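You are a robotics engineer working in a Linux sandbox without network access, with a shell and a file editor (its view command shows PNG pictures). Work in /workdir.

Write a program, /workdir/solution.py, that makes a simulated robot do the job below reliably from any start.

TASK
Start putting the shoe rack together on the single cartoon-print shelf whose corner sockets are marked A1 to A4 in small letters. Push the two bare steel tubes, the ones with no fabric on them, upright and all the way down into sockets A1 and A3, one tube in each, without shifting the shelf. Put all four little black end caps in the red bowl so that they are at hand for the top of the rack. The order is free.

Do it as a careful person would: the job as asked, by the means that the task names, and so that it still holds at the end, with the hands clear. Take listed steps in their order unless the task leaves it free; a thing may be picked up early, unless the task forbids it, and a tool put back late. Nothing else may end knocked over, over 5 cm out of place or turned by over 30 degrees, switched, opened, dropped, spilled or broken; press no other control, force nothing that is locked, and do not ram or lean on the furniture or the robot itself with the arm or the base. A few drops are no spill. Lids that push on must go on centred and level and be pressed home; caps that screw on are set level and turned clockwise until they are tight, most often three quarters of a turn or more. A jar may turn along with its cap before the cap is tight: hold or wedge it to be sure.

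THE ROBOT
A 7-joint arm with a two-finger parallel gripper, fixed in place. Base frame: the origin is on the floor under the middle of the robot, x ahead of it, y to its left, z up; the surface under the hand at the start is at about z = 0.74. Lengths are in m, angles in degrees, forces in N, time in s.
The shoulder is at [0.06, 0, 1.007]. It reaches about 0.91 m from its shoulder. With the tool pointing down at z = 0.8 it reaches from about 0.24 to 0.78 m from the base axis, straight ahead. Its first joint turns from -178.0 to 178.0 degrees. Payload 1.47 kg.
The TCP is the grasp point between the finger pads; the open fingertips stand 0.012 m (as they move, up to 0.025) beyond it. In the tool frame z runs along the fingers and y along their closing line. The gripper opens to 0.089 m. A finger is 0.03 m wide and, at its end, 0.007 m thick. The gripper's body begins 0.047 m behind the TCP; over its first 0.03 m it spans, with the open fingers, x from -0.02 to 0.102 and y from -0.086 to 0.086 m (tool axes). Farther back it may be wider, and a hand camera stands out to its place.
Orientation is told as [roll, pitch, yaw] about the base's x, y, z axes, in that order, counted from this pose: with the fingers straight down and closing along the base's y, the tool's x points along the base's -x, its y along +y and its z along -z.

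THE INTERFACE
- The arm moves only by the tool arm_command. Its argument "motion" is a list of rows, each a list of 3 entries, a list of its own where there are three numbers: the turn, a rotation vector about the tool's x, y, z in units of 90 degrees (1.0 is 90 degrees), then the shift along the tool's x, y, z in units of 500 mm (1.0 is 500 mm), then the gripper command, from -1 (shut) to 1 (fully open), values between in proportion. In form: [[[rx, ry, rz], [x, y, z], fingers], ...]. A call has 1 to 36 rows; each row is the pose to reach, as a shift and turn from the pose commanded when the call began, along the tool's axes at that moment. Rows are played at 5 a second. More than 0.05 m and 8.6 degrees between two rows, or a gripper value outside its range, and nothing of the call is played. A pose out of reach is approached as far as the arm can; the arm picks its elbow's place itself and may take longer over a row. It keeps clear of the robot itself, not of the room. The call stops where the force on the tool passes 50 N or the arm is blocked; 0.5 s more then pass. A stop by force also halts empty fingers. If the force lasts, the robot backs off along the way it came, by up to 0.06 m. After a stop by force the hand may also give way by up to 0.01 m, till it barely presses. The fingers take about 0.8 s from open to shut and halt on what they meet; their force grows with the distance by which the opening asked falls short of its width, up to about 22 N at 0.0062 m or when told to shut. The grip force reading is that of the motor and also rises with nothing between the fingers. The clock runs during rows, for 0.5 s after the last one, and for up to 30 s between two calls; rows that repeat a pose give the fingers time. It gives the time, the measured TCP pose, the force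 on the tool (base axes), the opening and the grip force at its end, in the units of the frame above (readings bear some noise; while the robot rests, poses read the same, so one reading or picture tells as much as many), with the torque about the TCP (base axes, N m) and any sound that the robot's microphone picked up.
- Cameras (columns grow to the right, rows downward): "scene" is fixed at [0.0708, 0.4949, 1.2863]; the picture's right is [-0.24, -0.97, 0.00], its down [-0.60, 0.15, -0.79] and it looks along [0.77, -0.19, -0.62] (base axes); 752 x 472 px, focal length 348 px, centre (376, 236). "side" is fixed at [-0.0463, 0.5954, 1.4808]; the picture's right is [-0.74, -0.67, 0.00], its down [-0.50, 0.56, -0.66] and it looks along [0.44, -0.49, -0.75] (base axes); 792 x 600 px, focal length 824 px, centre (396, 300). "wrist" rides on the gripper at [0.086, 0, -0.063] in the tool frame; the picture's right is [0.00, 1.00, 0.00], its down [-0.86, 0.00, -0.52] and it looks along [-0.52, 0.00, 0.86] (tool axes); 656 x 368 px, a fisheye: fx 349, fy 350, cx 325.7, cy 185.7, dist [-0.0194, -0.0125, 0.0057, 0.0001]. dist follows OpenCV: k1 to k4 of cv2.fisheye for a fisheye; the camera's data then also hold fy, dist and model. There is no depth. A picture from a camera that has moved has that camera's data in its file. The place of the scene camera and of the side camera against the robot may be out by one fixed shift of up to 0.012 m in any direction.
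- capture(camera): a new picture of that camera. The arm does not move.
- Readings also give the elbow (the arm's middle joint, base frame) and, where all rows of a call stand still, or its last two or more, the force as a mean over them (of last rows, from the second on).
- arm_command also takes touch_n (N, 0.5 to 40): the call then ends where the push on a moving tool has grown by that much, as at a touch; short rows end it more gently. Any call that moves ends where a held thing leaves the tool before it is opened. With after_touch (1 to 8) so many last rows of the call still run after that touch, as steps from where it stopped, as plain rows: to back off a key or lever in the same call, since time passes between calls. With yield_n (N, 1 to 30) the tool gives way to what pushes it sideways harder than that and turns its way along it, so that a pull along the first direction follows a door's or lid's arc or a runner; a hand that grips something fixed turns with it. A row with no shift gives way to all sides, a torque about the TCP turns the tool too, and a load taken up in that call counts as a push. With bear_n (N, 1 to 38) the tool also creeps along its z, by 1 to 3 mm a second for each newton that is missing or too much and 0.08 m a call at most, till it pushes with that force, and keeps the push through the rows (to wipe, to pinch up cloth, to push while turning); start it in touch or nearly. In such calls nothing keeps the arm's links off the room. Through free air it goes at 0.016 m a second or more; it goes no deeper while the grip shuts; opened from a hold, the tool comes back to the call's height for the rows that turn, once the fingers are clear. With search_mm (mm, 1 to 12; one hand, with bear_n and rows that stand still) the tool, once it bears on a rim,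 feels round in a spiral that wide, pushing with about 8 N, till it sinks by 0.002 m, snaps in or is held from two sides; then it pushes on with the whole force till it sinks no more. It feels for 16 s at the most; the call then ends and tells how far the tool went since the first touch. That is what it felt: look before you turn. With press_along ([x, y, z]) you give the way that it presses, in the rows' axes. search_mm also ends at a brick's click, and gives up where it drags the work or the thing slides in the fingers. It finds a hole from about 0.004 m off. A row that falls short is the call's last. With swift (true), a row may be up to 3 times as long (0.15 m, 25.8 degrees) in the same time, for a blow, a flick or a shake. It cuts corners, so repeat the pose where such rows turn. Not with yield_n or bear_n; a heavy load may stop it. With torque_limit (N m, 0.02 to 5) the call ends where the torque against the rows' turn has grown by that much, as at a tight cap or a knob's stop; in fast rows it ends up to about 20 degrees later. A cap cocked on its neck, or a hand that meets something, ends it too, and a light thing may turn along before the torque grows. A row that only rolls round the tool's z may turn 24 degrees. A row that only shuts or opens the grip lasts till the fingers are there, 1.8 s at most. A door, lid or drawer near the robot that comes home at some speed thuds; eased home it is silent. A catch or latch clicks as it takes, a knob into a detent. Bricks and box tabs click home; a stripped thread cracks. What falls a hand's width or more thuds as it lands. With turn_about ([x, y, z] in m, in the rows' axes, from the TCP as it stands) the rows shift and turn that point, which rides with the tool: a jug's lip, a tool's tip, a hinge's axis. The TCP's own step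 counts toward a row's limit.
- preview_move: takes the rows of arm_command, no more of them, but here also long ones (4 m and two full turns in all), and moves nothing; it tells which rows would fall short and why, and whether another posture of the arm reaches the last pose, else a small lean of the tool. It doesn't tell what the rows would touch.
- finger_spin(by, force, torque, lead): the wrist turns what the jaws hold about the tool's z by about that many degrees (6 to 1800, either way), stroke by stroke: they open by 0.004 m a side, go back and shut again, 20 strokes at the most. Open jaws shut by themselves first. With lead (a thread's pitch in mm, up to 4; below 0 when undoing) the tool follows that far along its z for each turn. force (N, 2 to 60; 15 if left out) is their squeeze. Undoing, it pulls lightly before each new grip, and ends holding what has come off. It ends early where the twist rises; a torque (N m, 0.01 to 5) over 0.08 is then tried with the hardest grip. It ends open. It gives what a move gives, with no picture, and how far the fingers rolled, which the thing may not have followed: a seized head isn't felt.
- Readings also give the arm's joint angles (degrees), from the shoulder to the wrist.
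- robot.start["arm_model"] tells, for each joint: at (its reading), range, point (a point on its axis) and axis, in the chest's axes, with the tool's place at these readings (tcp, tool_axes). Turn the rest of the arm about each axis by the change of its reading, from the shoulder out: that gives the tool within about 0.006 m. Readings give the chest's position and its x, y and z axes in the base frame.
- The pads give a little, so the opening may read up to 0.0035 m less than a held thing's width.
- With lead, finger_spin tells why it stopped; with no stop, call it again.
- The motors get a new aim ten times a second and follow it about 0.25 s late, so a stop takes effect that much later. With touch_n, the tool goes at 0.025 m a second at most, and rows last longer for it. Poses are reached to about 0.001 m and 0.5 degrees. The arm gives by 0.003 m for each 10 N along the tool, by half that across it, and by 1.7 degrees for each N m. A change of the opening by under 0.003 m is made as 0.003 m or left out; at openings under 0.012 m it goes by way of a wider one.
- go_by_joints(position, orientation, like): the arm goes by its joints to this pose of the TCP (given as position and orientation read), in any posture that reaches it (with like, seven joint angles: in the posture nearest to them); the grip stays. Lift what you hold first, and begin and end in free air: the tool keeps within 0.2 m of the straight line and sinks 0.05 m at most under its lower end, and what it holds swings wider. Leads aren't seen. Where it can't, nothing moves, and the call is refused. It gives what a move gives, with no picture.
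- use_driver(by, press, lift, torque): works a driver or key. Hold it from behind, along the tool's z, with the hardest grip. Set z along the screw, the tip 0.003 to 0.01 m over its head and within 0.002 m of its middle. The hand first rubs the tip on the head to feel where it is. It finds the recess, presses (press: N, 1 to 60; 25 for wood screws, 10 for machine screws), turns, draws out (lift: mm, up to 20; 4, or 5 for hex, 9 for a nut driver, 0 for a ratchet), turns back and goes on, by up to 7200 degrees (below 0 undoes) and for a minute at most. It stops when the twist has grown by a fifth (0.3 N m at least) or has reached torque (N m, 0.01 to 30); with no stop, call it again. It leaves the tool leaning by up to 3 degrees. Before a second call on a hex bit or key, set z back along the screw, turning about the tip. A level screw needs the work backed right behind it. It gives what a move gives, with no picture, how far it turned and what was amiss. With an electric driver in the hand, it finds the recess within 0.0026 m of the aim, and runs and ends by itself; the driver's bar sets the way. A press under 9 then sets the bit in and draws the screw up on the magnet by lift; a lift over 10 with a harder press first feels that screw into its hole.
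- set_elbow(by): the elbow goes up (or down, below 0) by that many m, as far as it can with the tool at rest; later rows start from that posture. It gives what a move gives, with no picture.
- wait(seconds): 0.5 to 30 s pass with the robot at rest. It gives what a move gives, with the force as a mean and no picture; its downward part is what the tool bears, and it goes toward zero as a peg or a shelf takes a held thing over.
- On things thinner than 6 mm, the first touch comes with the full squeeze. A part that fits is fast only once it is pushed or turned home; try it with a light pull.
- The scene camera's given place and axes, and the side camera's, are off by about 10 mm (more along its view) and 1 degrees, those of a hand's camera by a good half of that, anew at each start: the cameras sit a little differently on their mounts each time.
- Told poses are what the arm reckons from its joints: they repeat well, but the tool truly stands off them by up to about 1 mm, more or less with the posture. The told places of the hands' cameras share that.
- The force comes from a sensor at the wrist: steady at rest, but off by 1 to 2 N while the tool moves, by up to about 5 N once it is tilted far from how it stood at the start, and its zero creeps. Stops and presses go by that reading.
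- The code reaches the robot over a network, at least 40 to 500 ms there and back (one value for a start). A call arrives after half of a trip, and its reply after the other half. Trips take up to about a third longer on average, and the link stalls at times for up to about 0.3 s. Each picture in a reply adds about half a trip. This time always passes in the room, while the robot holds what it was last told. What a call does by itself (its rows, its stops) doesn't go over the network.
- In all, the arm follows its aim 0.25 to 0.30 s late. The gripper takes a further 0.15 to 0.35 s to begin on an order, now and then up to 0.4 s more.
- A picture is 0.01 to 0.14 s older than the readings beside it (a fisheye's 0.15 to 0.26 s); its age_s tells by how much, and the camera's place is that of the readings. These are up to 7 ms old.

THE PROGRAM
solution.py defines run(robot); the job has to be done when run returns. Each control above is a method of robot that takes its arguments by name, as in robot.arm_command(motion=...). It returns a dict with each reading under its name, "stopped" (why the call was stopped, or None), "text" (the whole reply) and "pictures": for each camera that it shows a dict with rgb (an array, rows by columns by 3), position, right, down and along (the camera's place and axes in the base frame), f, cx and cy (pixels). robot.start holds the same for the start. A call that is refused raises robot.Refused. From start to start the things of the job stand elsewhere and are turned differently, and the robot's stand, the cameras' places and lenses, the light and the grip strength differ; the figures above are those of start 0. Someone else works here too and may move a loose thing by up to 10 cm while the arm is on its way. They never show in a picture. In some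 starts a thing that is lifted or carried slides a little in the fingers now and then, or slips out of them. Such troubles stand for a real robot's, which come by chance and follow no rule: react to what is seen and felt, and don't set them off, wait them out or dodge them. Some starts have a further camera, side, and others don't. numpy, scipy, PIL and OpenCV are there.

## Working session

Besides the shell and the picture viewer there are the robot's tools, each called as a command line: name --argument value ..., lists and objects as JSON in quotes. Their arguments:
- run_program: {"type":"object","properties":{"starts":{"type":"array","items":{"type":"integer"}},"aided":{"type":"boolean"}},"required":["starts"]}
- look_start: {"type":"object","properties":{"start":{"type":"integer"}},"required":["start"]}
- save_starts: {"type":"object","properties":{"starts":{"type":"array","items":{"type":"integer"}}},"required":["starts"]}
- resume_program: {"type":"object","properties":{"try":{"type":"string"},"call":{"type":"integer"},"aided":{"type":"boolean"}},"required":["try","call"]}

Start 0 reads:
time_s: 0.0
position: [0.3499, 0.2002, 1.106]
orientation: [-0.1, 0.0, -0.1]
contact_force: [0.0, 0.0, 0.0]
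ft_torque: [0.0, 0.0, 0.0]
gripper_width: 0.0889
grip_force: 0.0
joint angles: [56.2, -25.1, -16.3, 117.1, -6.9, 87.1, -138.1]
elbow: [0.0289, -0.073, 1.2939]
chest position: [-0.0001, 0.0, 1.0072]
chest axes: [[1.0, -0.0002, 0.0], [0.0002, 1.0, 0.0], [0.0, 0.0, 1.0]]
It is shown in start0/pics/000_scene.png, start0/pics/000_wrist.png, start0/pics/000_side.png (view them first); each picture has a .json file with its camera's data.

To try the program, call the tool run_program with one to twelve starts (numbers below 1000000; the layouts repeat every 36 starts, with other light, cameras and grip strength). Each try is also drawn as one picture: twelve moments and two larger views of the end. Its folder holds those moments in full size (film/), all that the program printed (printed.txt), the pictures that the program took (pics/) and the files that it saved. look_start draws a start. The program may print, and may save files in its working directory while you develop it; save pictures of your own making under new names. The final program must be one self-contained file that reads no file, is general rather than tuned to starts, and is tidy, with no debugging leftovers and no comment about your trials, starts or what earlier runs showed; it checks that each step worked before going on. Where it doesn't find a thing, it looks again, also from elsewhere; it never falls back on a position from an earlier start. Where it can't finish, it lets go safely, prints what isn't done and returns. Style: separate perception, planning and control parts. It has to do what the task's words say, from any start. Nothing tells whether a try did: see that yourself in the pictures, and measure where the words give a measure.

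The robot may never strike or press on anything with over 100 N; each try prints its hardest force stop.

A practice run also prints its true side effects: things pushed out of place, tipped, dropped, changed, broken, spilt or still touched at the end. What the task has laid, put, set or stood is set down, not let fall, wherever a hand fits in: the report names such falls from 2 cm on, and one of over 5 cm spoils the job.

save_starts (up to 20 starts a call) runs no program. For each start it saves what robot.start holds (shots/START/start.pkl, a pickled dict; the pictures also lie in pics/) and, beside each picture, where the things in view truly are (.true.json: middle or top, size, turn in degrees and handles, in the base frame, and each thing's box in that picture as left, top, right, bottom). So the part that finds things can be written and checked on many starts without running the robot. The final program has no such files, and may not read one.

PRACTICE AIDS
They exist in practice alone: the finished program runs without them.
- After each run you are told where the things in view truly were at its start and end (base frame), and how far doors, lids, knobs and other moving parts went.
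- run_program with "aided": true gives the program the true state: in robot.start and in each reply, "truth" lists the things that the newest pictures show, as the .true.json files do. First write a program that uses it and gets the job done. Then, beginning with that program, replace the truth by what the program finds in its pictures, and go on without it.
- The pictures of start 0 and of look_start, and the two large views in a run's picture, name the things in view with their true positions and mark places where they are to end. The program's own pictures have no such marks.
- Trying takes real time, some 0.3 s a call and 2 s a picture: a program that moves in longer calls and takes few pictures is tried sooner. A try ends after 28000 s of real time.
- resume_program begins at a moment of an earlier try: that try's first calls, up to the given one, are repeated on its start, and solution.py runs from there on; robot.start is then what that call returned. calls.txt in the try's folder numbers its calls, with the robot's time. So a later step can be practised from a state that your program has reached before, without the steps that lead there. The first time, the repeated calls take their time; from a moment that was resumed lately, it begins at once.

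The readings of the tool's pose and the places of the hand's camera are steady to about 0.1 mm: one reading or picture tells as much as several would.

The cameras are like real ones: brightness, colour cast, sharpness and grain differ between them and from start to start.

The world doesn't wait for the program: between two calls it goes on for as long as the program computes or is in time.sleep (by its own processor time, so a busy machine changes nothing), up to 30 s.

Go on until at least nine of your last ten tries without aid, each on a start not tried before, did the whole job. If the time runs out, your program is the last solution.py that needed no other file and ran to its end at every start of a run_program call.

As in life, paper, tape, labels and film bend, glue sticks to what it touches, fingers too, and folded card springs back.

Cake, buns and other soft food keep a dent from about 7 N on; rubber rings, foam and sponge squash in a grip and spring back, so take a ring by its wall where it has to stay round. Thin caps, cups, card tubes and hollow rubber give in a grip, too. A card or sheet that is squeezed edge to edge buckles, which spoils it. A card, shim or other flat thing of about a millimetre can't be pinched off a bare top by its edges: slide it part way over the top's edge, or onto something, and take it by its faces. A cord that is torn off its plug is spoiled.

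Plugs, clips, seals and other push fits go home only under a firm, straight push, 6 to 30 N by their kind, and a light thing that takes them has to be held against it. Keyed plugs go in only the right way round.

```bash
cd /workdir; ls -laR . | head -50; cat start0/pics/*.json; nproc; free -g; python3 -c "import numpy, scipy, cv2, PIL; print(numpy.__version__, scipy.__version__, cv2.__version__, PIL.__version__)"; python3 --version; pip list 2>/dev/null
```

```text
.:
total 16
drwxr-xr-x  4 agent agent 4096 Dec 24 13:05 .
drwxr-xr-x 22 root  root  4096 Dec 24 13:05 ..
drwxr-xr-x  2 agent agent 4096 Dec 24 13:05 pics
drwxr-xr-x  3 agent agent 4096 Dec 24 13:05 start0

./pics:
total 8
drwxr-xr-x 2 agent agent 4096 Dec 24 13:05 .
drwxr-xr-x 4 agent agent 4096 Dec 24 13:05 ..

./start0:
total 12
drwxr-xr-x 3 agent agent 4096 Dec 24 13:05 .
drwxr-xr-x 4 agent agent 4096 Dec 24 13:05 ..
drwxr-xr-x 2 agent agent 4096 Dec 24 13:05 pics

./start0/pics:
total 1688
drwxr-xr-x 2 agent agent   4096 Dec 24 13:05 .
drwxr-xr-x 3 agent agent   4096 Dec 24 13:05 ..
-rw-r--r-- 1 agent agent    199 Jan  1  1970 000_scene.json
-rw-r--r-- 1 agent agent 613725 Jan  1  1970 000_scene.png
-rw-r--r-- 1 agent agent    196 Jan  1  1970 000_side.json
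-rw-r--r-- 1 agent agent 737705 Jan  1  1970 000_side.png
-rw-r--r-- 1 agent agent    268 Jan  1  1970 000_wrist.json
-rw-r--r-- 1 agent agent 350198 Jan  1  1970 000_wrist.png
{"position": [0.0708, 0.4949, 1.2863], "right": [-0.2383, -0.9712, 0.0], "down": [-0.5976, 0.1467, -0.7882], "along": [0.7655, -0.1879, -0.6154], "f": 348.1, "cx": 376.0, "cy": 236.0, "age_s": 0.052}{"position": [-0.0463, 0.5954, 1.4808], "right": [-0.7446, -0.6675, 0.0], "down": [-0.5, 0.5578, -0.6625], "along": [0.4422, -0.4933, -0.7491], "f": 824.2, "cx": 396.0, "cy": 300.0, "age_s": 0.02}{"position": [0.2629, 0.202, 1.168], "right": [0.0014, 1.0, -0.0027], "down": [0.8548, 0.0001, 0.519], "along": [0.519, -0.003, -0.8548], "f": 349.0, "cx": 325.7, "cy": 185.7, "fy": 350.0, "dist": [-0.0194, -0.0125, 0.0057, 0.0001], "model": "fisheye", "age_s": 0.192}2
               total        used        free      shared  buff/cache   available
Mem:               3           0           3           0           0           3
Swap:              0           0           0
2.3.5 1.16.1 4.12.0 12.3.0
Python 3.13.15
```

View /workdir/start0/pics/000_scene.png

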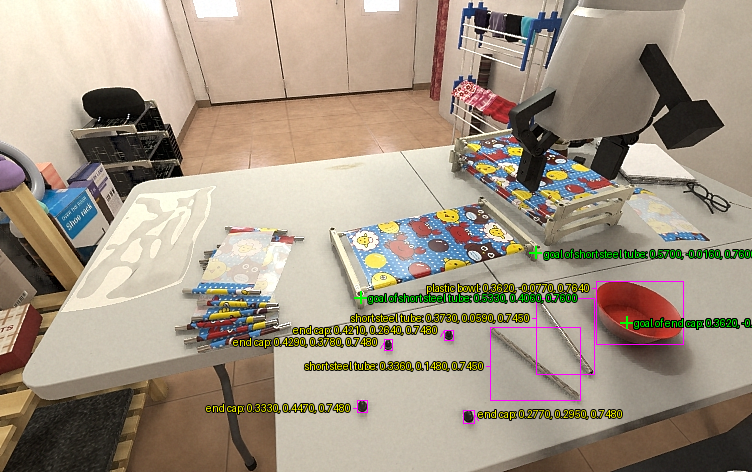

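View /workdir/start0/pics/000_wrist.png

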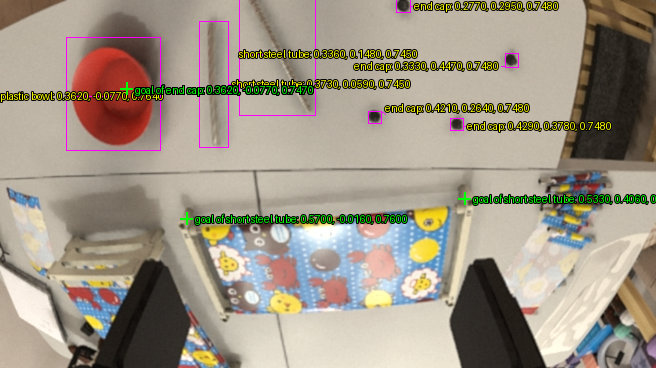

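View /workdir/start0/pics/000_side.png

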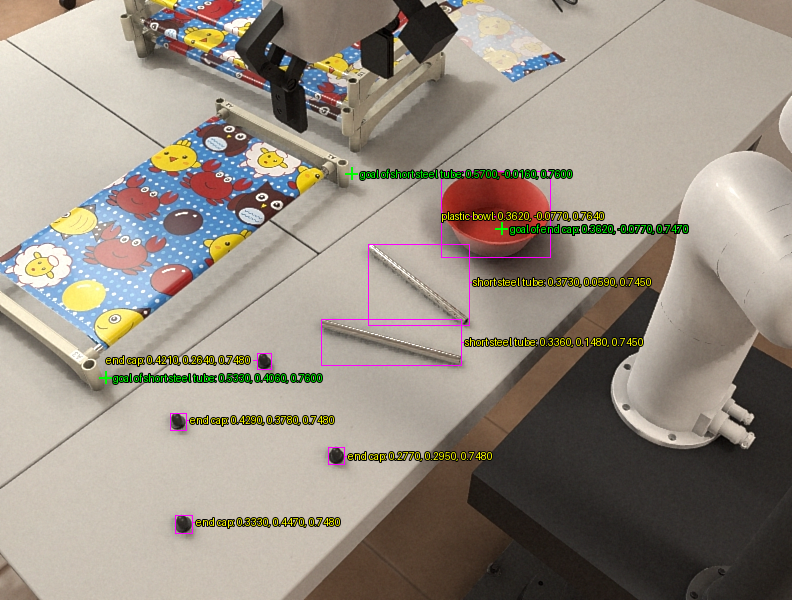

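save_starts --starts '[0,1,2,3,4,5,6,7,8,9,10,11,12,13,14,15,16,17]'

```text
shots/0: start.pkl, pics/000_scene.true.json, pics/000_wrist.true.json, pics/000_side.true.json
shots/1: start.pkl, pics/000_scene.true.json, pics/000_wrist.true.json, pics/000_side.true.json
shots/2: start.pkl, pics/000_scene.true.json, pics/000_wrist.true.json, pics/000_side.true.json
shots/3: start.pkl, pics/000_scene.true.json, pics/000_wrist.true.json, pics/000_side.true.json
shots/4: start.pkl, pics/000_scene.true.json, pics/000_wrist.true.json, pics/000_side.true.json
shots/5: start.pkl, pics/000_scene.true.json, pics/000_wrist.true.json, pics/000_side.true.json
shots/6: start.pkl, pics/000_scene.true.json, pics/000_wrist.true.json, pics/000_side.true.json
shots/7: start.pkl, pics/000_scene.true.json, pics/000_wrist.true.json, pics/000_side.true.json
shots/8: start.pkl, pics/000_scene.true.json, pics/000_wrist.true.json, pics/000_side.true.json
shots/9: start.pkl, pics/000_scene.true.json, pics/000_wrist.true.json, pics/000_side.true.json
shots/10: start.pkl, pics/000_scene.true.json, pics/000_wrist.true.json, pics/000_side.true.json
shots/11: start.pkl, pics/000_scene.true.json, pics/000_wrist.true.json, pics/000_side.true.json
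shots/12: start.pkl, pics/000_scene.true.json, pics/000_wrist.true.json, pics/000_side.true.json
shots/13: start.pkl, pics/000_scene.true.json, pics/000_wrist.true.json, pics/000_side.true.json
shots/14: start.pkl, pics/000_scene.true.json, pics/000_wrist.true.json, pics/000_side.true.json
shots/15: start.pkl, pics/000_scene.true.json, pics/000_wrist.true.json, pics/000_side.true.json
shots/16: start.pkl, pics/000_scene.true.json, pics/000_wrist.true.json, pics/000_side.true.json
shots/17: start.pkl, pics/000_scene.true.json, pics/000_wrist.true.json, pics/000_side.true.json
```

look_start --start 1

```text
time_s: 0.0
position: [0.4619, 0.0984, 1.1087]
orientation: [-0.1, -0.1, 0.1]
contact_force: [0.0, 0.0, 0.0]
ft_torque: [0.0, 0.0, 0.0]
gripper_width: 0.0888
grip_force: 0.0
joint angles: [90.5, -29.5, -57.6, 105.2, -24.7, 91.5, -144.2]
elbow: [0.1052, -0.1189, 1.276]
chest position: [-0.0001, 0.0001, 1.0071]
chest axes: [[1.0, 0.0004, 0.0], [-0.0004, 1.0, 0.0], [0.0, 0.0, 1.0]]
pictures: runs/002_start1/pics/000_scene.png, runs/002_start1/pics/000_wrist.png, runs/002_start1/pics/000_side.png
```

```bash
cd /workdir; ls -R shots/0 runs | head -30; cat shots/0/pics/000_scene.true.json; echo; cat shots/0/pics/000_wrist.true.json; echo; python3 -c "
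import pickle
d=pickle.load(open('shots/0/start.pkl','rb'))
for k,v in d.items():
    if k=='pictures':
        for c,p in v.items(): print(c,{a:(b if a!='rgb' else b.shape) for a,b in p.items()})
    else: print(k,':',v)
"
```

```text
runs:
002_start1

runs/002_start1:
pics

runs/002_start1/pics:
000_scene.json
000_scene.png
000_side.json
000_side.png
000_wrist.json
000_wrist.png

shots/0:
pics
start.pkl

shots/0/pics:
000_scene.json
000_scene.png
000_scene.true.json
000_side.json
000_side.png
000_side.true.json
000_wrist.json
000_wrist.png
000_wrist.true.json
{"time_s": 0.0, "things": [{"name": "short steel tube", "centre": [0.336, 0.148, 0.745], "size": [0.165, 0.01, 0.01], "yaw": -157.0, "tilt": 0, "foot_top_z": [0.74, 0.75], "box": [490, 327, 580, 400]}, {"name": "socket marked A1", "top": [0.57, -0.016, 0.76], "size": [0.012, 0.012], "yaw": 5.0}, {"name": "short steel tube", "centre": [0.373, 0.059, 0.745], "size": [0.165, 0.01, 0.01], "yaw": -5.0, "tilt": 0, "foot_top_z": [0.74, 0.75], "box": [536, 298, 594, 374]}, {"name": "socket marked A3", "top": [0.533, 0.406, 0.76], "size": [0.012, 0.012], "yaw": 5.0}, {"name": "end cap", "centre": [0.421, 0.264, 0.748], "size": [0.016, 0.016, 0.017], "yaw": 146.0, "tilt": 0, "foot_top_z": [0.74, 0.757], "box": [444, 330, 453, 340]}, {"name": "plastic bowl", "centre": [0.362, -0.077, 0.764], "size": [0.136, 0.133, 0.048], "yaw": 125.0, "tilt": 0, "foot_top_z": [0.74, 0.788], "box": [596, 281, 683, 344]}, {"name": "end cap", "centre": [0.277, 0.295, 0.748], "size": [0.016, 0.016, 0.017], "yaw": 1.0, "tilt": 0, "foot_top_z": [0.74, 0.757], "box": [463, 410, 474, 423]}, {"name": "end cap", "centre": [0.429, 0.378, 0.748], "size": [0.016, 0.016, 0.017], "yaw": -48.0, "tilt": 0, "foot_top_z": [0.74, 0.757], "box": [384, 339, 392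, 350]}, {"name": "end cap", "centre": [0.333, 0.447, 0.748], "size": [0.016, 0.016, 0.017], "yaw": -48.0, "tilt": 0, "foot_top_z": [0.74, 0.757], "box": [357, 400, 367, 412]}]}
{"time_s": 0.0, "things": [{"name": "short steel tube", "centre": [0.336, 0.148, 0.745], "size": [0.165, 0.01, 0.01], "yaw": -157.0, "tilt": 0, "foot_top_z": [0.74, 0.75], "box": [239, -11, 315, 115]}, {"name": "socket marked A1", "top": [0.57, -0.016, 0.76], "size": [0.012, 0.012], "yaw": 5.0}, {"name": "short steel tube", "centre": [0.373, 0.059, 0.745], "size": [0.165, 0.01, 0.01], "yaw": -5.0, "tilt": 0, "foot_top_z": [0.74, 0.75], "box": [199, 21, 228, 147]}, {"name": "socket marked A3", "top": [0.533, 0.406, 0.76], "size": [0.012, 0.012], "yaw": 5.0}, {"name": "end cap", "centre": [0.421, 0.264, 0.748], "size": [0.016, 0.016, 0.017], "yaw": 146.0, "tilt": 0, "foot_top_z": [0.74, 0.757], "box": [368, 111, 381, 123]}, {"name": "plastic bowl", "centre": [0.362, -0.077, 0.764], "size": [0.136, 0.133, 0.048], "yaw": 125.0, "tilt": 0, "foot_top_z": [0.74, 0.788], "box": [66, 37, 160, 150]}, {"name": "end cap", "centre": [0.277, 0.295, 0.748], "size": [0.016, 0.016, 0.017], "yaw": 1.0, "tilt": 0, "foot_top_z": [0.74, 0.757], "box": [396, -2, 410, 12]}, {"name": "end cap", "centre": [0.429, 0.378, 0.748], "size": [0.016, 0.016, 0.017], "yaw": -48.0, "tilt": 0, "foot_top_z": [0.74, 0.757], "box": [450, 118, 463, 130]}, {"name": "end cap", "centre": [0.333, 0.447, 0.748], "size": [0.016, 0.016, 0.017], "yaw": -48.0, "tilt": 0, "foot_top_z": [0.74, 0.757], "box": [505, 53, 518, 67]}]}
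stopped : None
text : time_s: 0.0
position: [0.3499, 0.2002, 1.106]
orientation: [-0.1, 0.0, -0.1]
contact_force: [0.0, 0.0, 0.0]
ft_torque: [0.0, 0.0, 0.0]
gripper_width: 0.0889
grip_force: 0.0
joint angles: [56.2, -25.1, -16.3, 117.1, -6.9, 87.1, -138.1]
elbow: [0.0289, -0.073, 1.2939]
chest position: [-0.0001, 0.0, 1.0072]
chest axes: [[1.0, -0.0002, 0.0], [0.0002, 1.0, 0.0], [0.0, 0.0, 1.0]]
time_s : 0.0
position : [0.3499, 0.2002, 1.106]
orientation : [-0.1, 0.0, -0.1]
contact_force : [0.0, 0.0, 0.0]
ft_torque : [0.0, 0.0, 0.0]
gripper_width : 0.0889
grip_force : 0.0
joint angles : [56.2, -25.1, -16.3, 117.1, -6.9, 87.1, -138.1]
elbow : [0.0289, -0.073, 1.2939]
chest position : [-0.0001, 0.0, 1.0072]
chest axes : [[1.0, -0.0002, 0.0], [0.0002, 1.0, 0.0], [0.0, 0.0, 1.0]]
scene {'position': array([0.0708, 0.4949, 1.2863]), 'right': array([-0.2383, -0.9712,  0.    ]), 'down': array([-0.5976,  0.1467, -0.7882]), 'along': array([ 0.7655, -0.1879, -0.6154]), 'f': 348.1, 'cx': 376.0, 'cy': 236.0, 'age_s': 0.052, 'rgb': (472, 752, 3)}
wrist {'position': array([0.2629, 0.202 , 1.168 ]), 'right': array([ 0.0014,  1.    , -0.0027]), 'down': array([8.548e-01, 1.000e-04, 5.190e-01]), 'along': array([ 0.519 , -0.003 , -0.8548]), 'f': 349.0, 'cx': 325.7, 'cy': 185.7, 'fy': 350.0, 'dist': array([-0.0194, -0.0125,  0.0057,  0.0001]), 'model': 'fisheye', 'age_s': 0.192, 'rgb': (368, 656, 3)}
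side {'position': array([-0.0463,  0.5954,  1.4808]), 'right': array([-0.7446, -0.6675,  0.    ]), 'down': array([-0.5   ,  0.5578, -0.6625]), 'along': array([ 0.4422, -0.4933, -0.7491]), 'f': 824.2, 'cx': 396.0, 'cy': 300.0, 'age_s': 0.02, 'rgb': (600, 792, 3)}
arm_model : {'at': [56.21, -25.06, -16.27, 117.14, -6.92, 87.08, -138.14], 'range': [[-175.0, 175.0], [-116.0, 118.0], [-175.0, 175.0], [-3.0, 181.0], [-175.0, 175.0], [-95.0, 178.0], [-175.0, 175.0]], 'point': [[0.06, 0.0, 0.0], [0.06, 0.0, 0.0], [-0.009, -0.1032, 0.2654], [0.0286, -0.0734, 0.2868], [0.2928, 0.1501, 0.346], [0.2928, 0.1501, 0.346], [0.3496, 0.2006, 0.249]], 'axis': [[0.0, 0.0, 1.0], [-0.8311, 0.5561, 0.0], [-0.2356, -0.3521, 0.9058], [-0.6566, 0.7448, 0.1187], [0.7451, 0.665, -0.0513], [-0.666, 0.746, -0.0016], [0.0008, -0.0014, -1.0]], 'slides': [False, False, False, False, False, False, False], 'tcp': [0.3497, 0.2004, 0.0992], 'tool_axes': [[-1.0, 0.0018, -0.0008], [0.0018, 1.0, -0.0014], [0.0008, -0.0014, -1.0]]}
```

View /workdir/runs/002_start1/pics/000_scene.png

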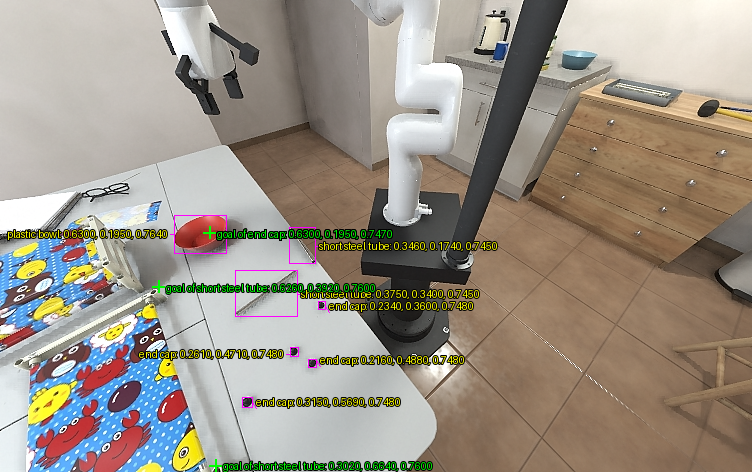

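View /workdir/runs/002_start1/pics/000_side.png

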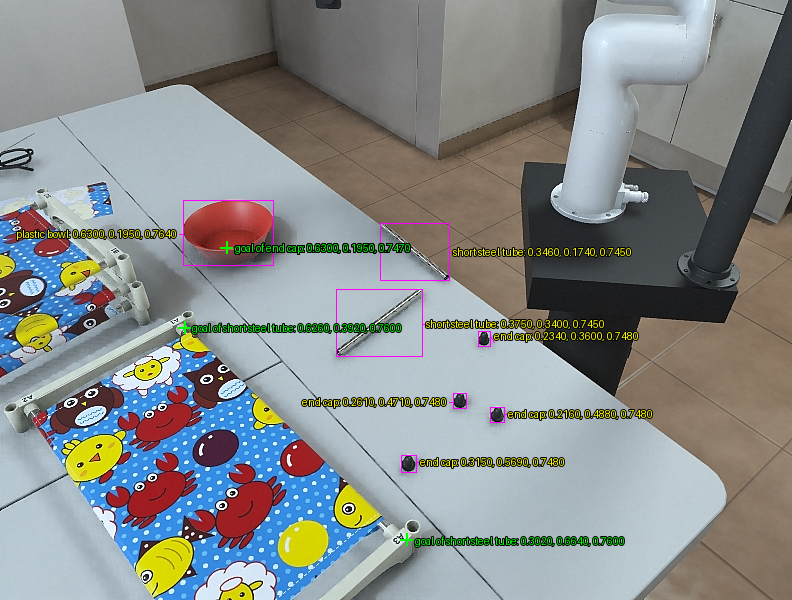

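```bash
cd /workdir; cat > tab.py <<'E'
import json,glob,pickle,numpy as np,sys
for s in sorted(int(x.split('/')[1]) for x in glob.glob('shots/*')):
    d=pickle.load(open(f'shots/{s}/start.pkl','rb'))
    th={}
    for f in glob.glob(f'shots/{s}/pics/*.true.json'):
        for t in json.load(open(f))['things']:
            c=t.get('centre',t.get('top'))
            th[(t['name'],tuple(c))]=t
    print('---',s,d['position'],d['orientation'],d['joint angles'],{c:(np.round(p['position'],2).tolist(),p['f'],p['rgb'].shape[:2]) for c,p in d['pictures'].items() if c!='wrist'})
    o=[]
    for (n,c),t in sorted(th.items()):
        o.append(f"{n.split()[-1]}{list(c)} r{np.hypot(c[0]-.06,c[1]):.2f} y{t['yaw']:.0f}"+(f" tilt{t['tilt']}" if t.get('tilt') else ''))
    print('   ',' | '.join(o))
E
python3 tab.py
python3 - <<'E'
import cv2,numpy as np,os
os.makedirs('view',exist_ok=True)
for cam in ['wrist','scene']:
  for k in range(2):
    ims=[]
    for s in range(9*k,9*k+9):
        im=cv2.imread(f'shots/{s}/pics/000_{cam}.png'); im=cv2.resize(im,(656,int(656*im.shape[0]/im.shape[1])) if cam=='wrist' else (656,412))
        cv2.putText(im,str(s),(5,25),0,0.9,(0,255,0),2); ims.append(im)
    cv2.imwrite(f'view/{cam}{k}.png',np.vstack([np.hstack(ims[i:i+3]) for i in (0,3,6)]))
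E
```

```text
--- 0 [0.3499, 0.2002, 1.106] [-0.1, 0.0, -0.1] [56.2, -25.1, -16.3, 117.1, -6.9, 87.1, -138.1] {'scene': ([0.07, 0.49, 1.29], 348.1, (472, 752)), 'side': ([-0.05, 0.6, 1.48], 824.2, (600, 792))}
    cap[0.277, 0.295, 0.748] r0.37 y1 | cap[0.333, 0.447, 0.748] r0.52 y-48 | cap[0.421, 0.264, 0.748] r0.45 y146 | cap[0.429, 0.378, 0.748] r0.53 y-48 | bowl[0.362, -0.077, 0.764] r0.31 y125 | tube[0.336, 0.148, 0.745] r0.31 y-157 | tube[0.373, 0.059, 0.745] r0.32 y-5 | A1[0.57, -0.016, 0.76] r0.51 y5 | A3[0.533, 0.406, 0.76] r0.62 y5
--- 1 [0.4619, 0.0984, 1.1087] [-0.1, -0.1, 0.1] [90.5, -29.5, -57.6, 105.2, -24.7, 91.5, -144.2] {'scene': ([0.05, 0.63, 1.28], 252.0, (472, 752)), 'side': ([0.27, 1.0, 1.38], 667.9, (600, 792))}
    cap[0.216, 0.488, 0.748] r0.51 y-48 | cap[0.234, 0.36, 0.748] r0.40 y-106 | cap[0.261, 0.471, 0.748] r0.51 y133 | cap[0.315, 0.569, 0.748] r0.62 y113 | bowl[0.63, 0.195, 0.764] r0.60 y-180 | tube[0.346, 0.174, 0.745] r0.33 y133 | tube[0.375, 0.34, 0.745] r0.46 y55 | A1[0.626, 0.392, 0.76] r0.69 y50 | A3[0.302, 0.664, 0.76] r0.71 y50
--- 2 [0.3874, 0.0617, 1.0853] [-0.1, 0.0, -0.1] [77.7, -45.8, -43.1, 121.9, -29.5, 94.4, -137.7] {'scene': ([0.24, 0.5, 1.44], 282.3, (472, 752)), 'side': ([-0.17, 0.57, 1.44], 824.2, (600, 792))}
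    cap[0.237, 0.372, 0.748] r0.41 y151 | cap[0.36, 0.231, 0.748] r0.38 y30 | cap[0.394, 0.277, 0.748] r0.43 y86 | cap[0.409, 0.375, 0.748] r0.51 y145 | bowl[0.385, -0.061, 0.764] r0.33 y0 | tube[0.242, 0.225, 0.745] r0.29 y-82 | tube[0.348, 0.421, 0.745] r0.51 y89 | A1[0.57, 0.034, 0.76] r0.51 y5 | A3[0.533, 0.456, 0.76] r0.66 y5
--- 3 [0.3614, 0.1545, 1.0044] [0.0, -0.2, 0.2] [64.9, -32.3, -31.0, 136.0, -16.8, 73.1, -137.2] {'scene': ([0.39, -0.63, 1.29], 364.0, (472, 752)), 'side': ([0.94, 0.42, 1.37], 758.1, (600, 792))}
    shelf[0.665, 0.255, 0.759] r0.66 y5 | cap[0.317, 0.491, 0.748] r0.55 y-104 | cap[0.319, 0.38, 0.748] r0.46 y128 | cap[0.443, 0.379, 0.748] r0.54 y-128 | cap[0.45, 0.522, 0.748] r0.65 y46 | bowl[0.423, -0.015, 0.764] r0.36 y79 | tube[0.278, 0.307, 0.745] r0.38 y81 | tube[0.35, 0.382, 0.745] r0.48 y90 | A1[0.57, 0.034, 0.76] r0.51 y5 | A3[0.533, 0.456, 0.76] r0.66 y5
--- 4 [0.3817, 0.088, 1.0677] [0.0, 0.0, 0.0] [67.9, -38.7, -37.3, 125.9, -22.3, 86.8, -141.5] {'scene': ([0.07, 0.65, 1.45], 281.9, (472, 752)), 'side': ([0.08, 0.95, 1.29], 824.2, (600, 792))}
    cap[0.394, 0.476, 0.748] r0.58 y36 | cap[0.407, 0.361, 0.748] r0.50 y-102 | cap[0.469, 0.371, 0.748] r0.55 y-124 | cap[0.545, 0.524, 0.748] r0.71 y-175 | bowl[0.425, 0.145, 0.764] r0.39 y-175 | tube[0.29, 0.396, 0.745] r0.46 y-85 | tube[0.327, 0.421, 0.745] r0.50 y88 | A1[0.62, 0.084, 0.76] r0.57 y5 | A3[0.583, 0.506, 0.76] r0.73 y5
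--- 5 [0.3716, 0.0727, 1.0888] [0.1, -0.1, 0.0] [71.3, -43.5, -37.8, 123.7, -25.0, 92.8, -139.3] {'scene': ([0.23, 0.49, 1.44], 322.1, (472, 752)), 'side': ([-0.3, 0.3, 1.41], 824.2, (600, 792))}
    cap[0.163, 0.492, 0.748] r0.50 y-19 | cap[0.172, 0.349, 0.748] r0.37 y-125 | cap[0.254, 0.528, 0.748] r0.56 y40 | cap[0.356, 0.384, 0.748] r0.48 y-95 | bowl[0.594, 0.161, 0.764] r0.56 y101 | tube[0.436, 0.214, 0.745] r0.43 y72 | tube[0.49, 0.371, 0.745] r0.57 y135 | A1[0.697, 0.321, 0.76] r0.71 y50 | A3[0.373, 0.593, 0.76] r0.67 y50
--- 6 [0.2334, 0.4127, 1.0656] [-0.3, 0.1, 0.1] [66.9, -5.9, 0.3, 107.2, 0.0, 79.0, -112.9] {'scene': ([0.39, -0.48, 1.29], 351.2, (472, 752)), 'side': ([0.3, 0.89, 1.39], 824.2, (600, 792))}
    cap[0.32, 0.389, 0.748] r0.47 y31 | cap[0.335, 0.537, 0.748] r0.60 y-126 | cap[0.465, 0.564, 0.748] r0.69 y112 | cap[0.466, 0.413, 0.748] r0.58 y-101 | bowl[0.417, 0.085, 0.764] r0.37 y-26 | tube[0.378, 0.314, 0.745] r0.45 y76 | tube[0.521, 0.453, 0.745] r0.65 y-77 | A1[0.62, 0.084, 0.76] r0.57 y5 | A3[0.583, 0.506, 0.76] r0.73 y5
--- 7 [0.384, 0.2582, 1.0633] [-0.1, 0.0, 0.0] [42.1, -12.6, -3.1, 114.4, -0.7, 78.3, -140.8] {'scene': ([0.06, -0.48, 1.45], 294.4, (472, 752)), 'side': ([0.9, 0.38, 1.5], 679.6, (600, 792))}
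    cap[0.384, 0.448, 0.748] r0.55 y-173 | cap[0.424, 0.303, 0.748] r0.47 y-168 | cap[0.446, 0.475, 0.748] r0.61 y31 | cap[0.463, 0.383, 0.748] r0.56 y-42 | bowl[0.524, 0.027, 0.764] r0.46 y3 | tube[0.416, 0.191, 0.745] r0.40 y103 | tube[0.561, 0.38, 0.745] r0.63 y-92 | A1[0.67, 0.034, 0.76] r0.61 y5 | A3[0.633, 0.456, 0.76] r0.73 y5
--- 8 [0.3732, 0.118, 1.0635] [0.0, -0.1, 0.0] [68.8, -36.6, -35.0, 126.7, -20.1, 84.9, -138.6] {'scene': ([0.06, 0.49, 1.44], 329.9, (472, 752)), 'side': ([-0.3, 0.45, 1.32], 824.2, (600, 792))}
    cap[0.323, 0.279, 0.748] r0.38 y-66 | cap[0.356, 0.462, 0.748] r0.55 y-102 | cap[0.407, 0.391, 0.748] r0.52 y147 | cap[0.415, 0.485, 0.748] r0.60 y176 | bowl[0.454, -0.048, 0.764] r0.40 y168 | tube[0.327, 0.217, 0.745] r0.34 y8 | tube[0.482, 0.312, 0.745] r0.52 y-160 | A1[0.62, 0.084, 0.76] r0.57 y5 | A3[0.583, 0.506, 0.76] r0.73 y5
--- 9 [0.3725, 0.1212, 1.0913] [0.0, 0.0, 0.0] [69.7, -35.6, -34.0, 121.8, -19.0, 89.0, -138.7] {'scene': ([0.22, -0.63, 1.45], 313.1, (472, 752)), 'side': ([0.04, 0.6, 1.56], 824.2, (600, 792))}
    cap[0.306, 0.317, 0.748] r0.40 y179 | cap[0.327, 0.406, 0.748] r0.49 y-68 | cap[0.413, 0.337, 0.748] r0.49 y71 | cap[0.431, 0.418, 0.748] r0.56 y-101 | bowl[0.513, -0.093, 0.764] r0.46 y-119 | tube[0.339, 0.154, 0.745] r0.32 y175 | tube[0.498, 0.292, 0.745] r0.53 y-115 | A1[0.62, 0.034, 0.76] r0.56 y5 | A3[0.583, 0.456, 0.76] r0.69 y5
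--- 10 [0.39, -0.0383, 1.0464] [0.0, 0.0, 0.0] [65.2, -52.1, -47.2, 128.0, -35.4, 92.5, -150.1] {'scene': ([0.23, 0.49, 1.28], 348.5, (472, 752)), 'side': ([0.82, 0.69, 1.33], 663.5, (600, 792))}
    cap[0.296, 0.333, 0.748] r0.41 y-119 | cap[0.308, 0.409, 0.748] r0.48 y-154 | cap[0.383, 0.411, 0.748] r0.52 y142 | cap[0.444, 0.284, 0.748] r0.48 y64 | bowl[0.398, -0.064, 0.764] r0.34 y-67 | tube[0.29, 0.165, 0.745] r0.28 y-87 | tube[0.405, 0.158, 0.745] r0.38 y-31 | A1[0.62, 0.034, 0.76] r0.56 y5 | A3[0.583, 0.456, 0.76] r0.69 y5
--- 11 [0.2483, 0.331, 0.9996] [-0.1, -0.1, 0.0] [57.7, -18.3, 2.4, 130.1, 0.7, 68.2, -120.2] {'scene': ([0.05, -0.48, 1.29], 317.3, (472, 752)), 'side': ([0.83, -0.23, 1.27], 680.6, (600, 792))}
    cap[0.3, 0.538, 0.748] r0.59 y-122 | cap[0.355, 0.383, 0.748] r0.48 y127 | cap[0.398, 0.435, 0.748] r0.55 y-62 | cap[0.409, 0.367, 0.748] r0.51 y27 | bowl[0.442, 0.048, 0.764] r0.39 y92 | tube[0.289, 0.314, 0.745] r0.39 y-94 | tube[0.394, 0.269, 0.745] r0.43 y-171 | A1[0.62, 0.084, 0.76] r0.57 y5 | A3[0.583, 0.506, 0.76] r0.73 y5
--- 12 [0.1715, 0.4904, 1.0765] [0.1, 0.0, -0.1] [76.6, 4.7, 0.7, 93.4, -0.1, 81.8, -102.7] {'scene': ([0.39, 0.64, 1.44], 314.9, (472, 752)), 'side': ([0.88, 0.15, 1.49], 683.6, (600, 792))}
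    cap[0.242, 0.287, 0.748] r0.34 y137 | cap[0.298, 0.348, 0.748] r0.42 y156 | cap[0.338, 0.488, 0.748] r0.56 y152 | cap[0.367, 0.296, 0.748] r0.43 y170 | bowl[0.411, 0.015, 0.764] r0.35 y-89 | tube[0.371, 0.177, 0.745] r0.36 y-131 | tube[0.465, 0.301, 0.745] r0.50 y99 | A1[0.57, -0.016, 0.76] r0.51 y5 | A3[0.533, 0.406, 0.76] r0.62 y5
--- 13 [0.4571, 0.0238, 1.0683] [0.0, 0.0, 0.0] [83.1, -39.8, -57.2, 114.4, -32.6, 89.9, -146.8] {'scene': ([0.22, -0.48, 1.29], 371.0, (472, 752)), 'side': ([0.07, 0.74, 1.4], 748.0, (600, 792))}
    cap[0.37, 0.314, 0.748] r0.44 y135 | cap[0.425, 0.502, 0.748] r0.62 y-94 | cap[0.471, 0.509, 0.748] r0.65 y-32 | cap[0.514, 0.376, 0.748] r0.59 y-32 | bowl[0.509, -0.037, 0.764] r0.45 y109 | tube[0.38, 0.352, 0.745] r0.48 y-2 | tube[0.445, 0.155, 0.745] r0.42 y-159 | A1[0.67, 0.034, 0.76] r0.61 y5 | A3[0.633, 0.456, 0.76] r0.73 y5
--- 14 [0.3337, 0.1674, 1.0882] [0.0, 0.0, 0.0] [53.5, -31.9, -15.9, 125.0, -8.4, 86.0, -139.5] {'scene': ([0.06, -0.48, 1.45], 374.3, (472, 752)), 'side': ([0.57, 0.85, 1.36], 702.7, (600, 792))}
    cap[0.333, 0.474, 0.748] r0.55 y-143 | cap[0.375, 0.364, 0.748] r0.48 y23 | cap[0.442, 0.304, 0.748] r0.49 y-60 | cap[0.454, 0.406, 0.748] r0.57 y120 | bowl[0.506, -0.029, 0.764] r0.45 y171 | tube[0.328, 0.328, 0.745] r0.42 y-83 | tube[0.504, 0.179, 0.745] r0.48 y174 | A1[0.67, 0.034, 0.76] r0.61 y5 | A3[0.633, 0.456, 0.76] r0.73 y5
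--- 15 [0.4017, 0.1092, 1.0816] [0.0, 0.1, -0.1] [82.3, -38.3, -45.4, 119.2, -26.2, 89.9, -136.0] {'scene': ([0.07, 0.65, 1.44], 298.4, (472, 752)), 'side': ([0.12, 0.9, 1.3], 766.1, (600, 792))}
    cap[0.271, 0.328, 0.748] r0.39 y-157 | cap[0.311, 0.451, 0.748] r0.52 y127 | cap[0.388, 0.508, 0.748] r0.60 y-85 | cap[0.419, 0.374, 0.748] r0.52 y108 | bowl[0.379, 0.025, 0.764] r0.32 y81 | tube[0.366, 0.206, 0.745] r0.37 y-170 | tube[0.436, 0.145, 0.745] r0.40 y5 | A1[0.62, 0.034, 0.76] r0.56 y5 | A3[0.583, 0.456, 0.76] r0.69 y5
--- 16 [0.2641, 0.4184, 1.0233] [0.0, 0.0, 0.1] [63.1, -2.5, 0.9, 110.4, 0.0, 72.1, -116.1] {'scene': ([0.06, -0.63, 1.29], 315.7, (472, 752)), 'side': ([0.56, 0.93, 1.14], 824.2, (600, 792))}
    cap[0.463, 0.482, 0.748] r0.63 y-104 | cap[0.482, 0.284, 0.748] r0.51 y172 | cap[0.502, 0.379, 0.748] r0.58 y137 | cap[0.597, 0.463, 0.748] r0.71 y-87 | bowl[0.512, -0.015, 0.764] r0.45 y30 | tube[0.433, 0.224, 0.745] r0.44 y-158 | tube[0.567, 0.32, 0.745] r0.60 y-63 | A1[0.67, 0.034, 0.76] r0.61 y5 | A3[0.633, 0.456, 0.76] r0.73 y5
--- 17 [0.3357, 0.2872, 1.0154] [0.0, 0.0, 0.0] [44.3, -15.3, 1.7, 124.8, 0.5, 70.5, -134.3] {'scene': ([0.05, -0.48, 1.45], 303.5, (472, 752)), 'side': ([1.07, 0.47, 1.29], 724.1, (600, 792))}
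    cap[0.356, 0.408, 0.748] r0.50 y109 | cap[0.405, 0.301, 0.748] r0.46 y118 | cap[0.445, 0.281, 0.748] r0.48 y179 | cap[0.451, 0.339, 0.748] r0.52 y-166 | bowl[0.469, -0.104, 0.764] r0.42 y157 | tube[0.385, 0.064, 0.745] r0.33 y50 | tube[0.396, 0.213, 0.745] r0.40 y23 | A1[0.67, 0.034, 0.76] r0.61 y5 | A3[0.633, 0.456, 0.76] r0.73 y5
```

View /workdir/view/wrist0.png

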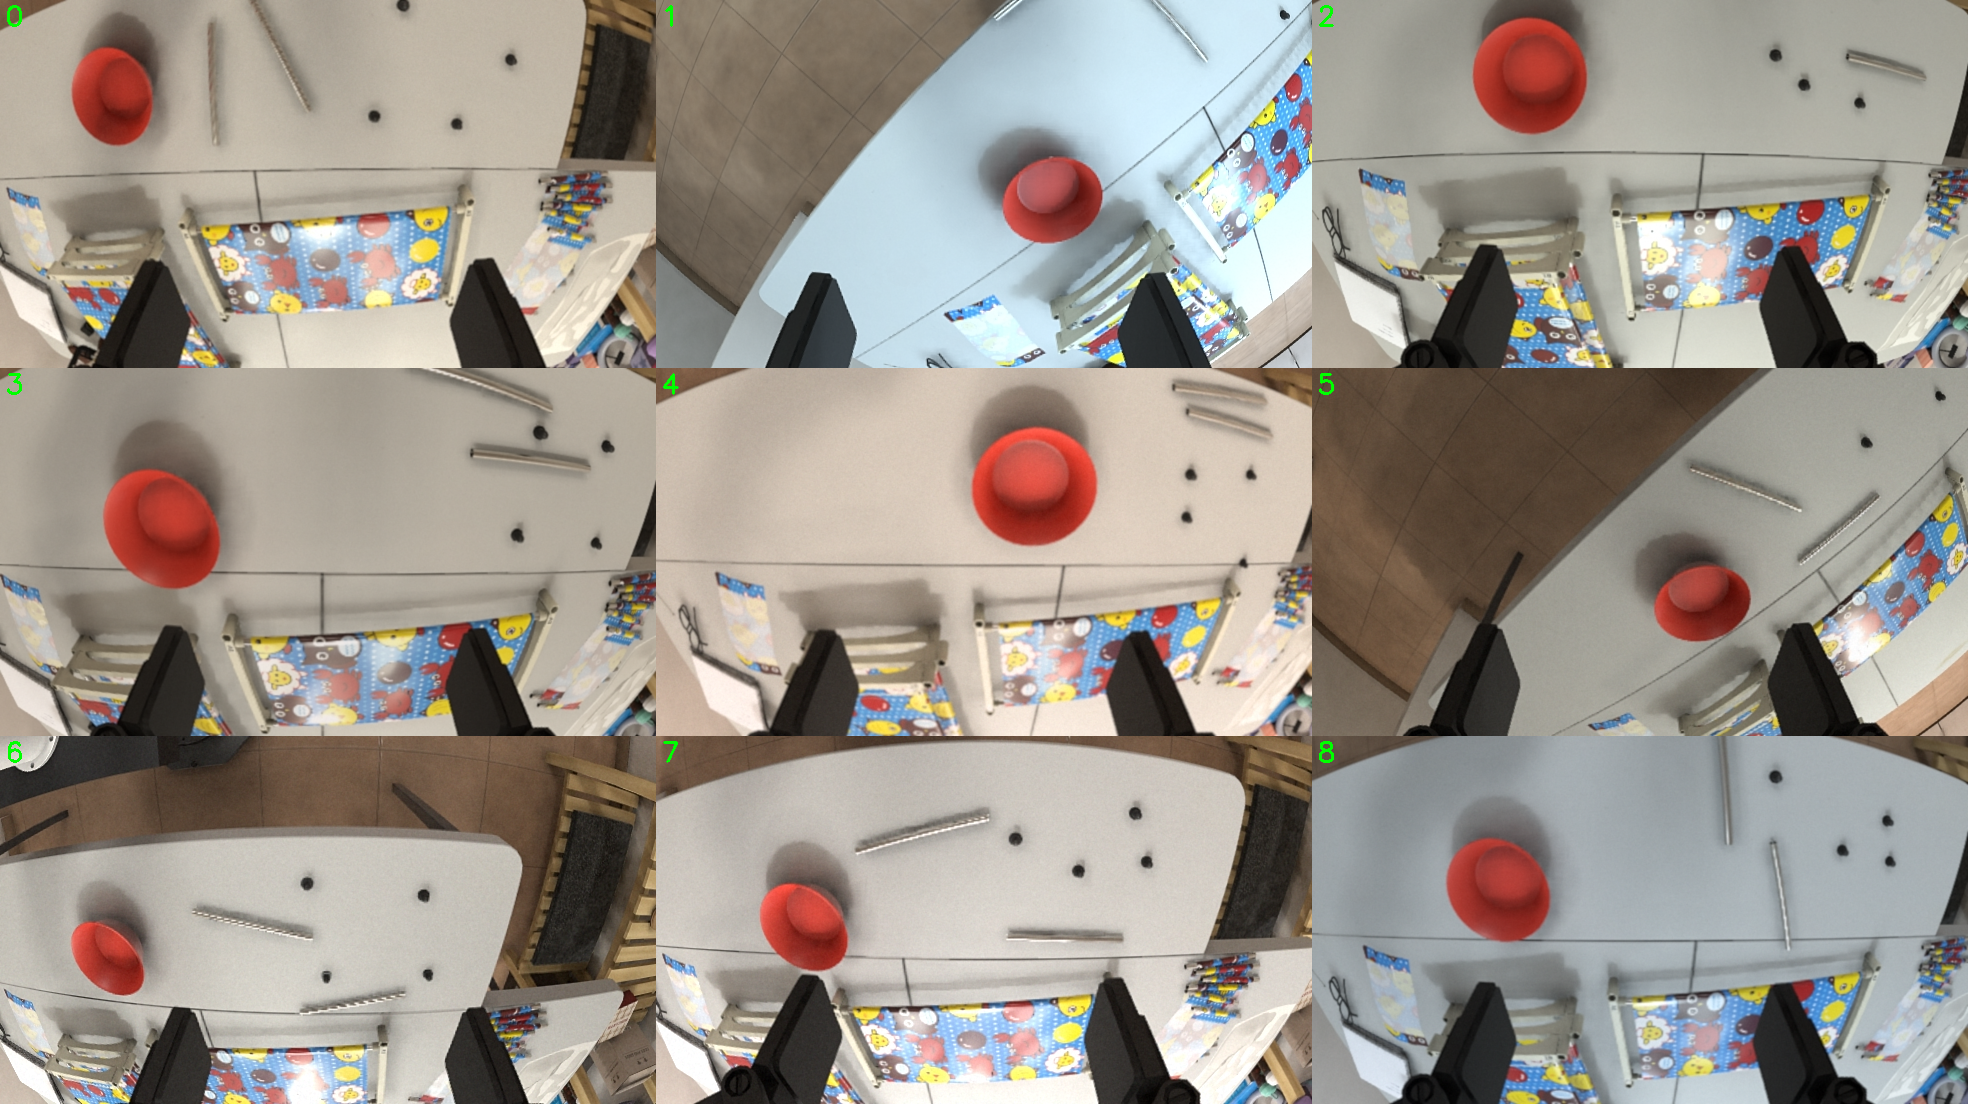

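View /workdir/view/scene0.png

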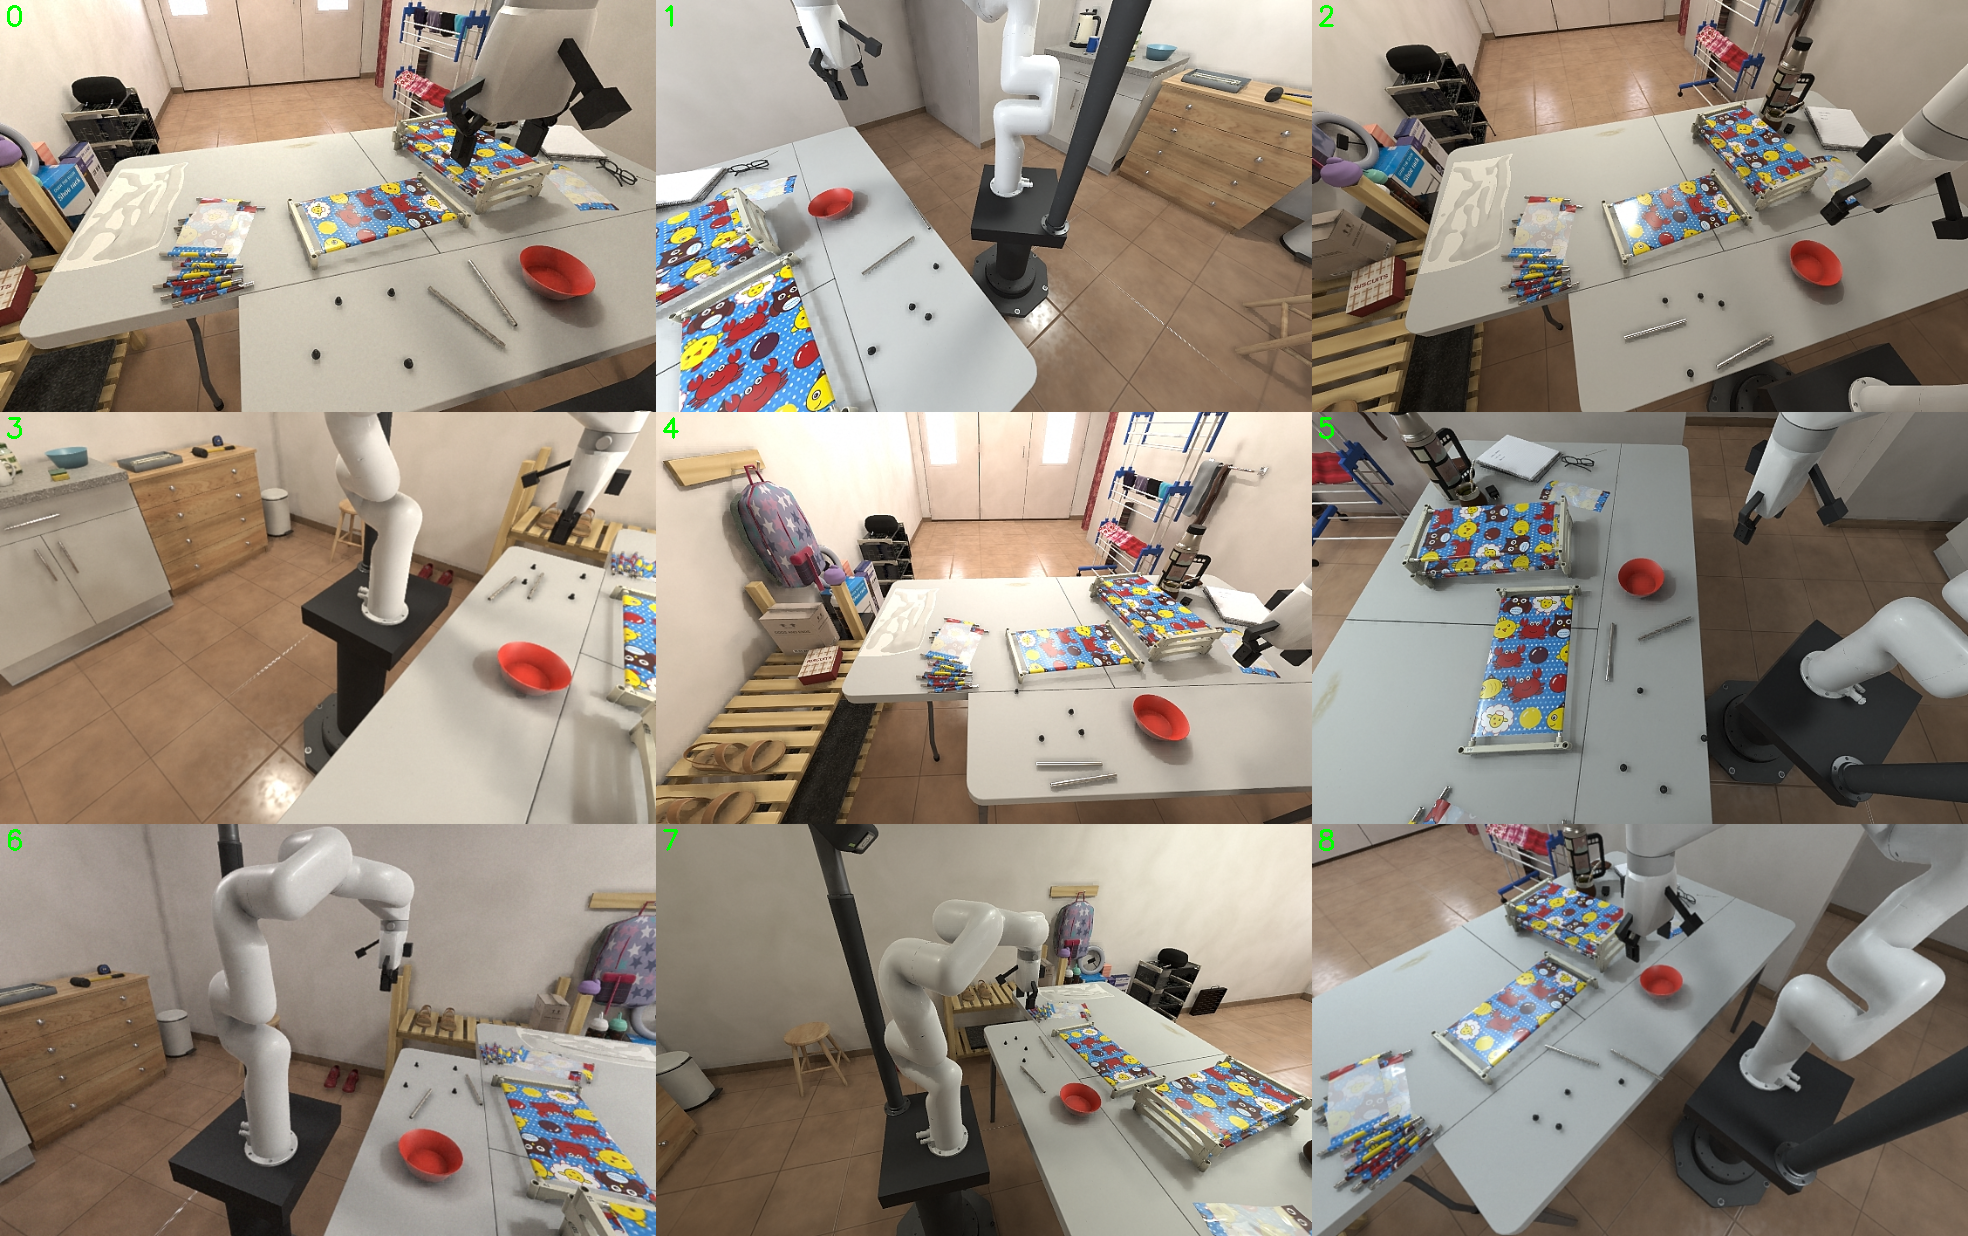

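```bash
cd /workdir; cat > solution.py <<'E'
import numpy as np, time, os, pickle
from scipy.spatial.transform import Rotation as Rot
R0=np.diag([-1.,1,-1])
def pose(r): return np.array(r['position']), Rot.from_euler('xyz',r['orientation'],degrees=True).as_matrix()@R0
def rpy(R): return Rot.from_matrix(R@R0).as_euler('xyz',degrees=True).tolist()
def RR(yaw,pitch=0): return Rot.from_euler('xyz',[0,pitch,yaw],degrees=True).as_matrix()@R0
def run(robot):
    print(os.getcwd(), [a for a in dir(robot) if not a.startswith('_')])
    r=robot.start
    print(r.get('truth'))
    def move(p,R,g=1,**k):
        nonlocal r
        p0,Ra=pose(r)
        d=Ra.T@(np.array(p)-p0); w=Rot.from_matrix(Ra.T@R).as_rotvec(degrees=True)
        n=int(max(1,np.ceil(np.linalg.norm(d)/.04),np.ceil(np.linalg.norm(w)/8)))
        rows=[[(w*i/n/90).tolist(),(d*i/n/.5).tolist(),g] for i in range(1,n+1)]
        t=time.time()
        r=robot.arm_command(motion=rows,**k)
        print('move',p,time.time()-t,list(r['pictures']),r['text'])
    def cap():
        t=time.time(); c=robot.capture(camera='wrist'); print('cap',time.time()-t,c['text'],list(c))
    # camera straight down: pitch +31
    move([0.50,-0.016,0.95],RR(-20)); cap()
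    move([0.57,-0.016,0.86],RR(-20))
    move([0.57,-0.016,0.81],RR(-20))
    move([0.57,-0.016,0.90],RR(-20))
    move([0.533,0.406,0.90],RR(5))
    move([0.533,0.406,0.82],RR(5))
    move([0.533,0.406,0.90],RR(5))
    move([0.421,0.264,0.82],RR(5))
    move([0.421,0.264,0.79],RR(5),g=-0.3)
    move([0.373,0.059,0.80],RR(-5),g=-0.75)
    move([0.373,0.059,0.85],RR(-5),g=-1)
    print(robot.preview_move(motion=[[[0,0,0],[0,0,.1],1]])['text'])
    t=time.time()
    r=robot.go_by_joints(position=[0.5,0.2,1.0],orientation=[0,0,180]); print(time.time()-t,r['text'])
    cap()
E
```

```text
(no output)
```

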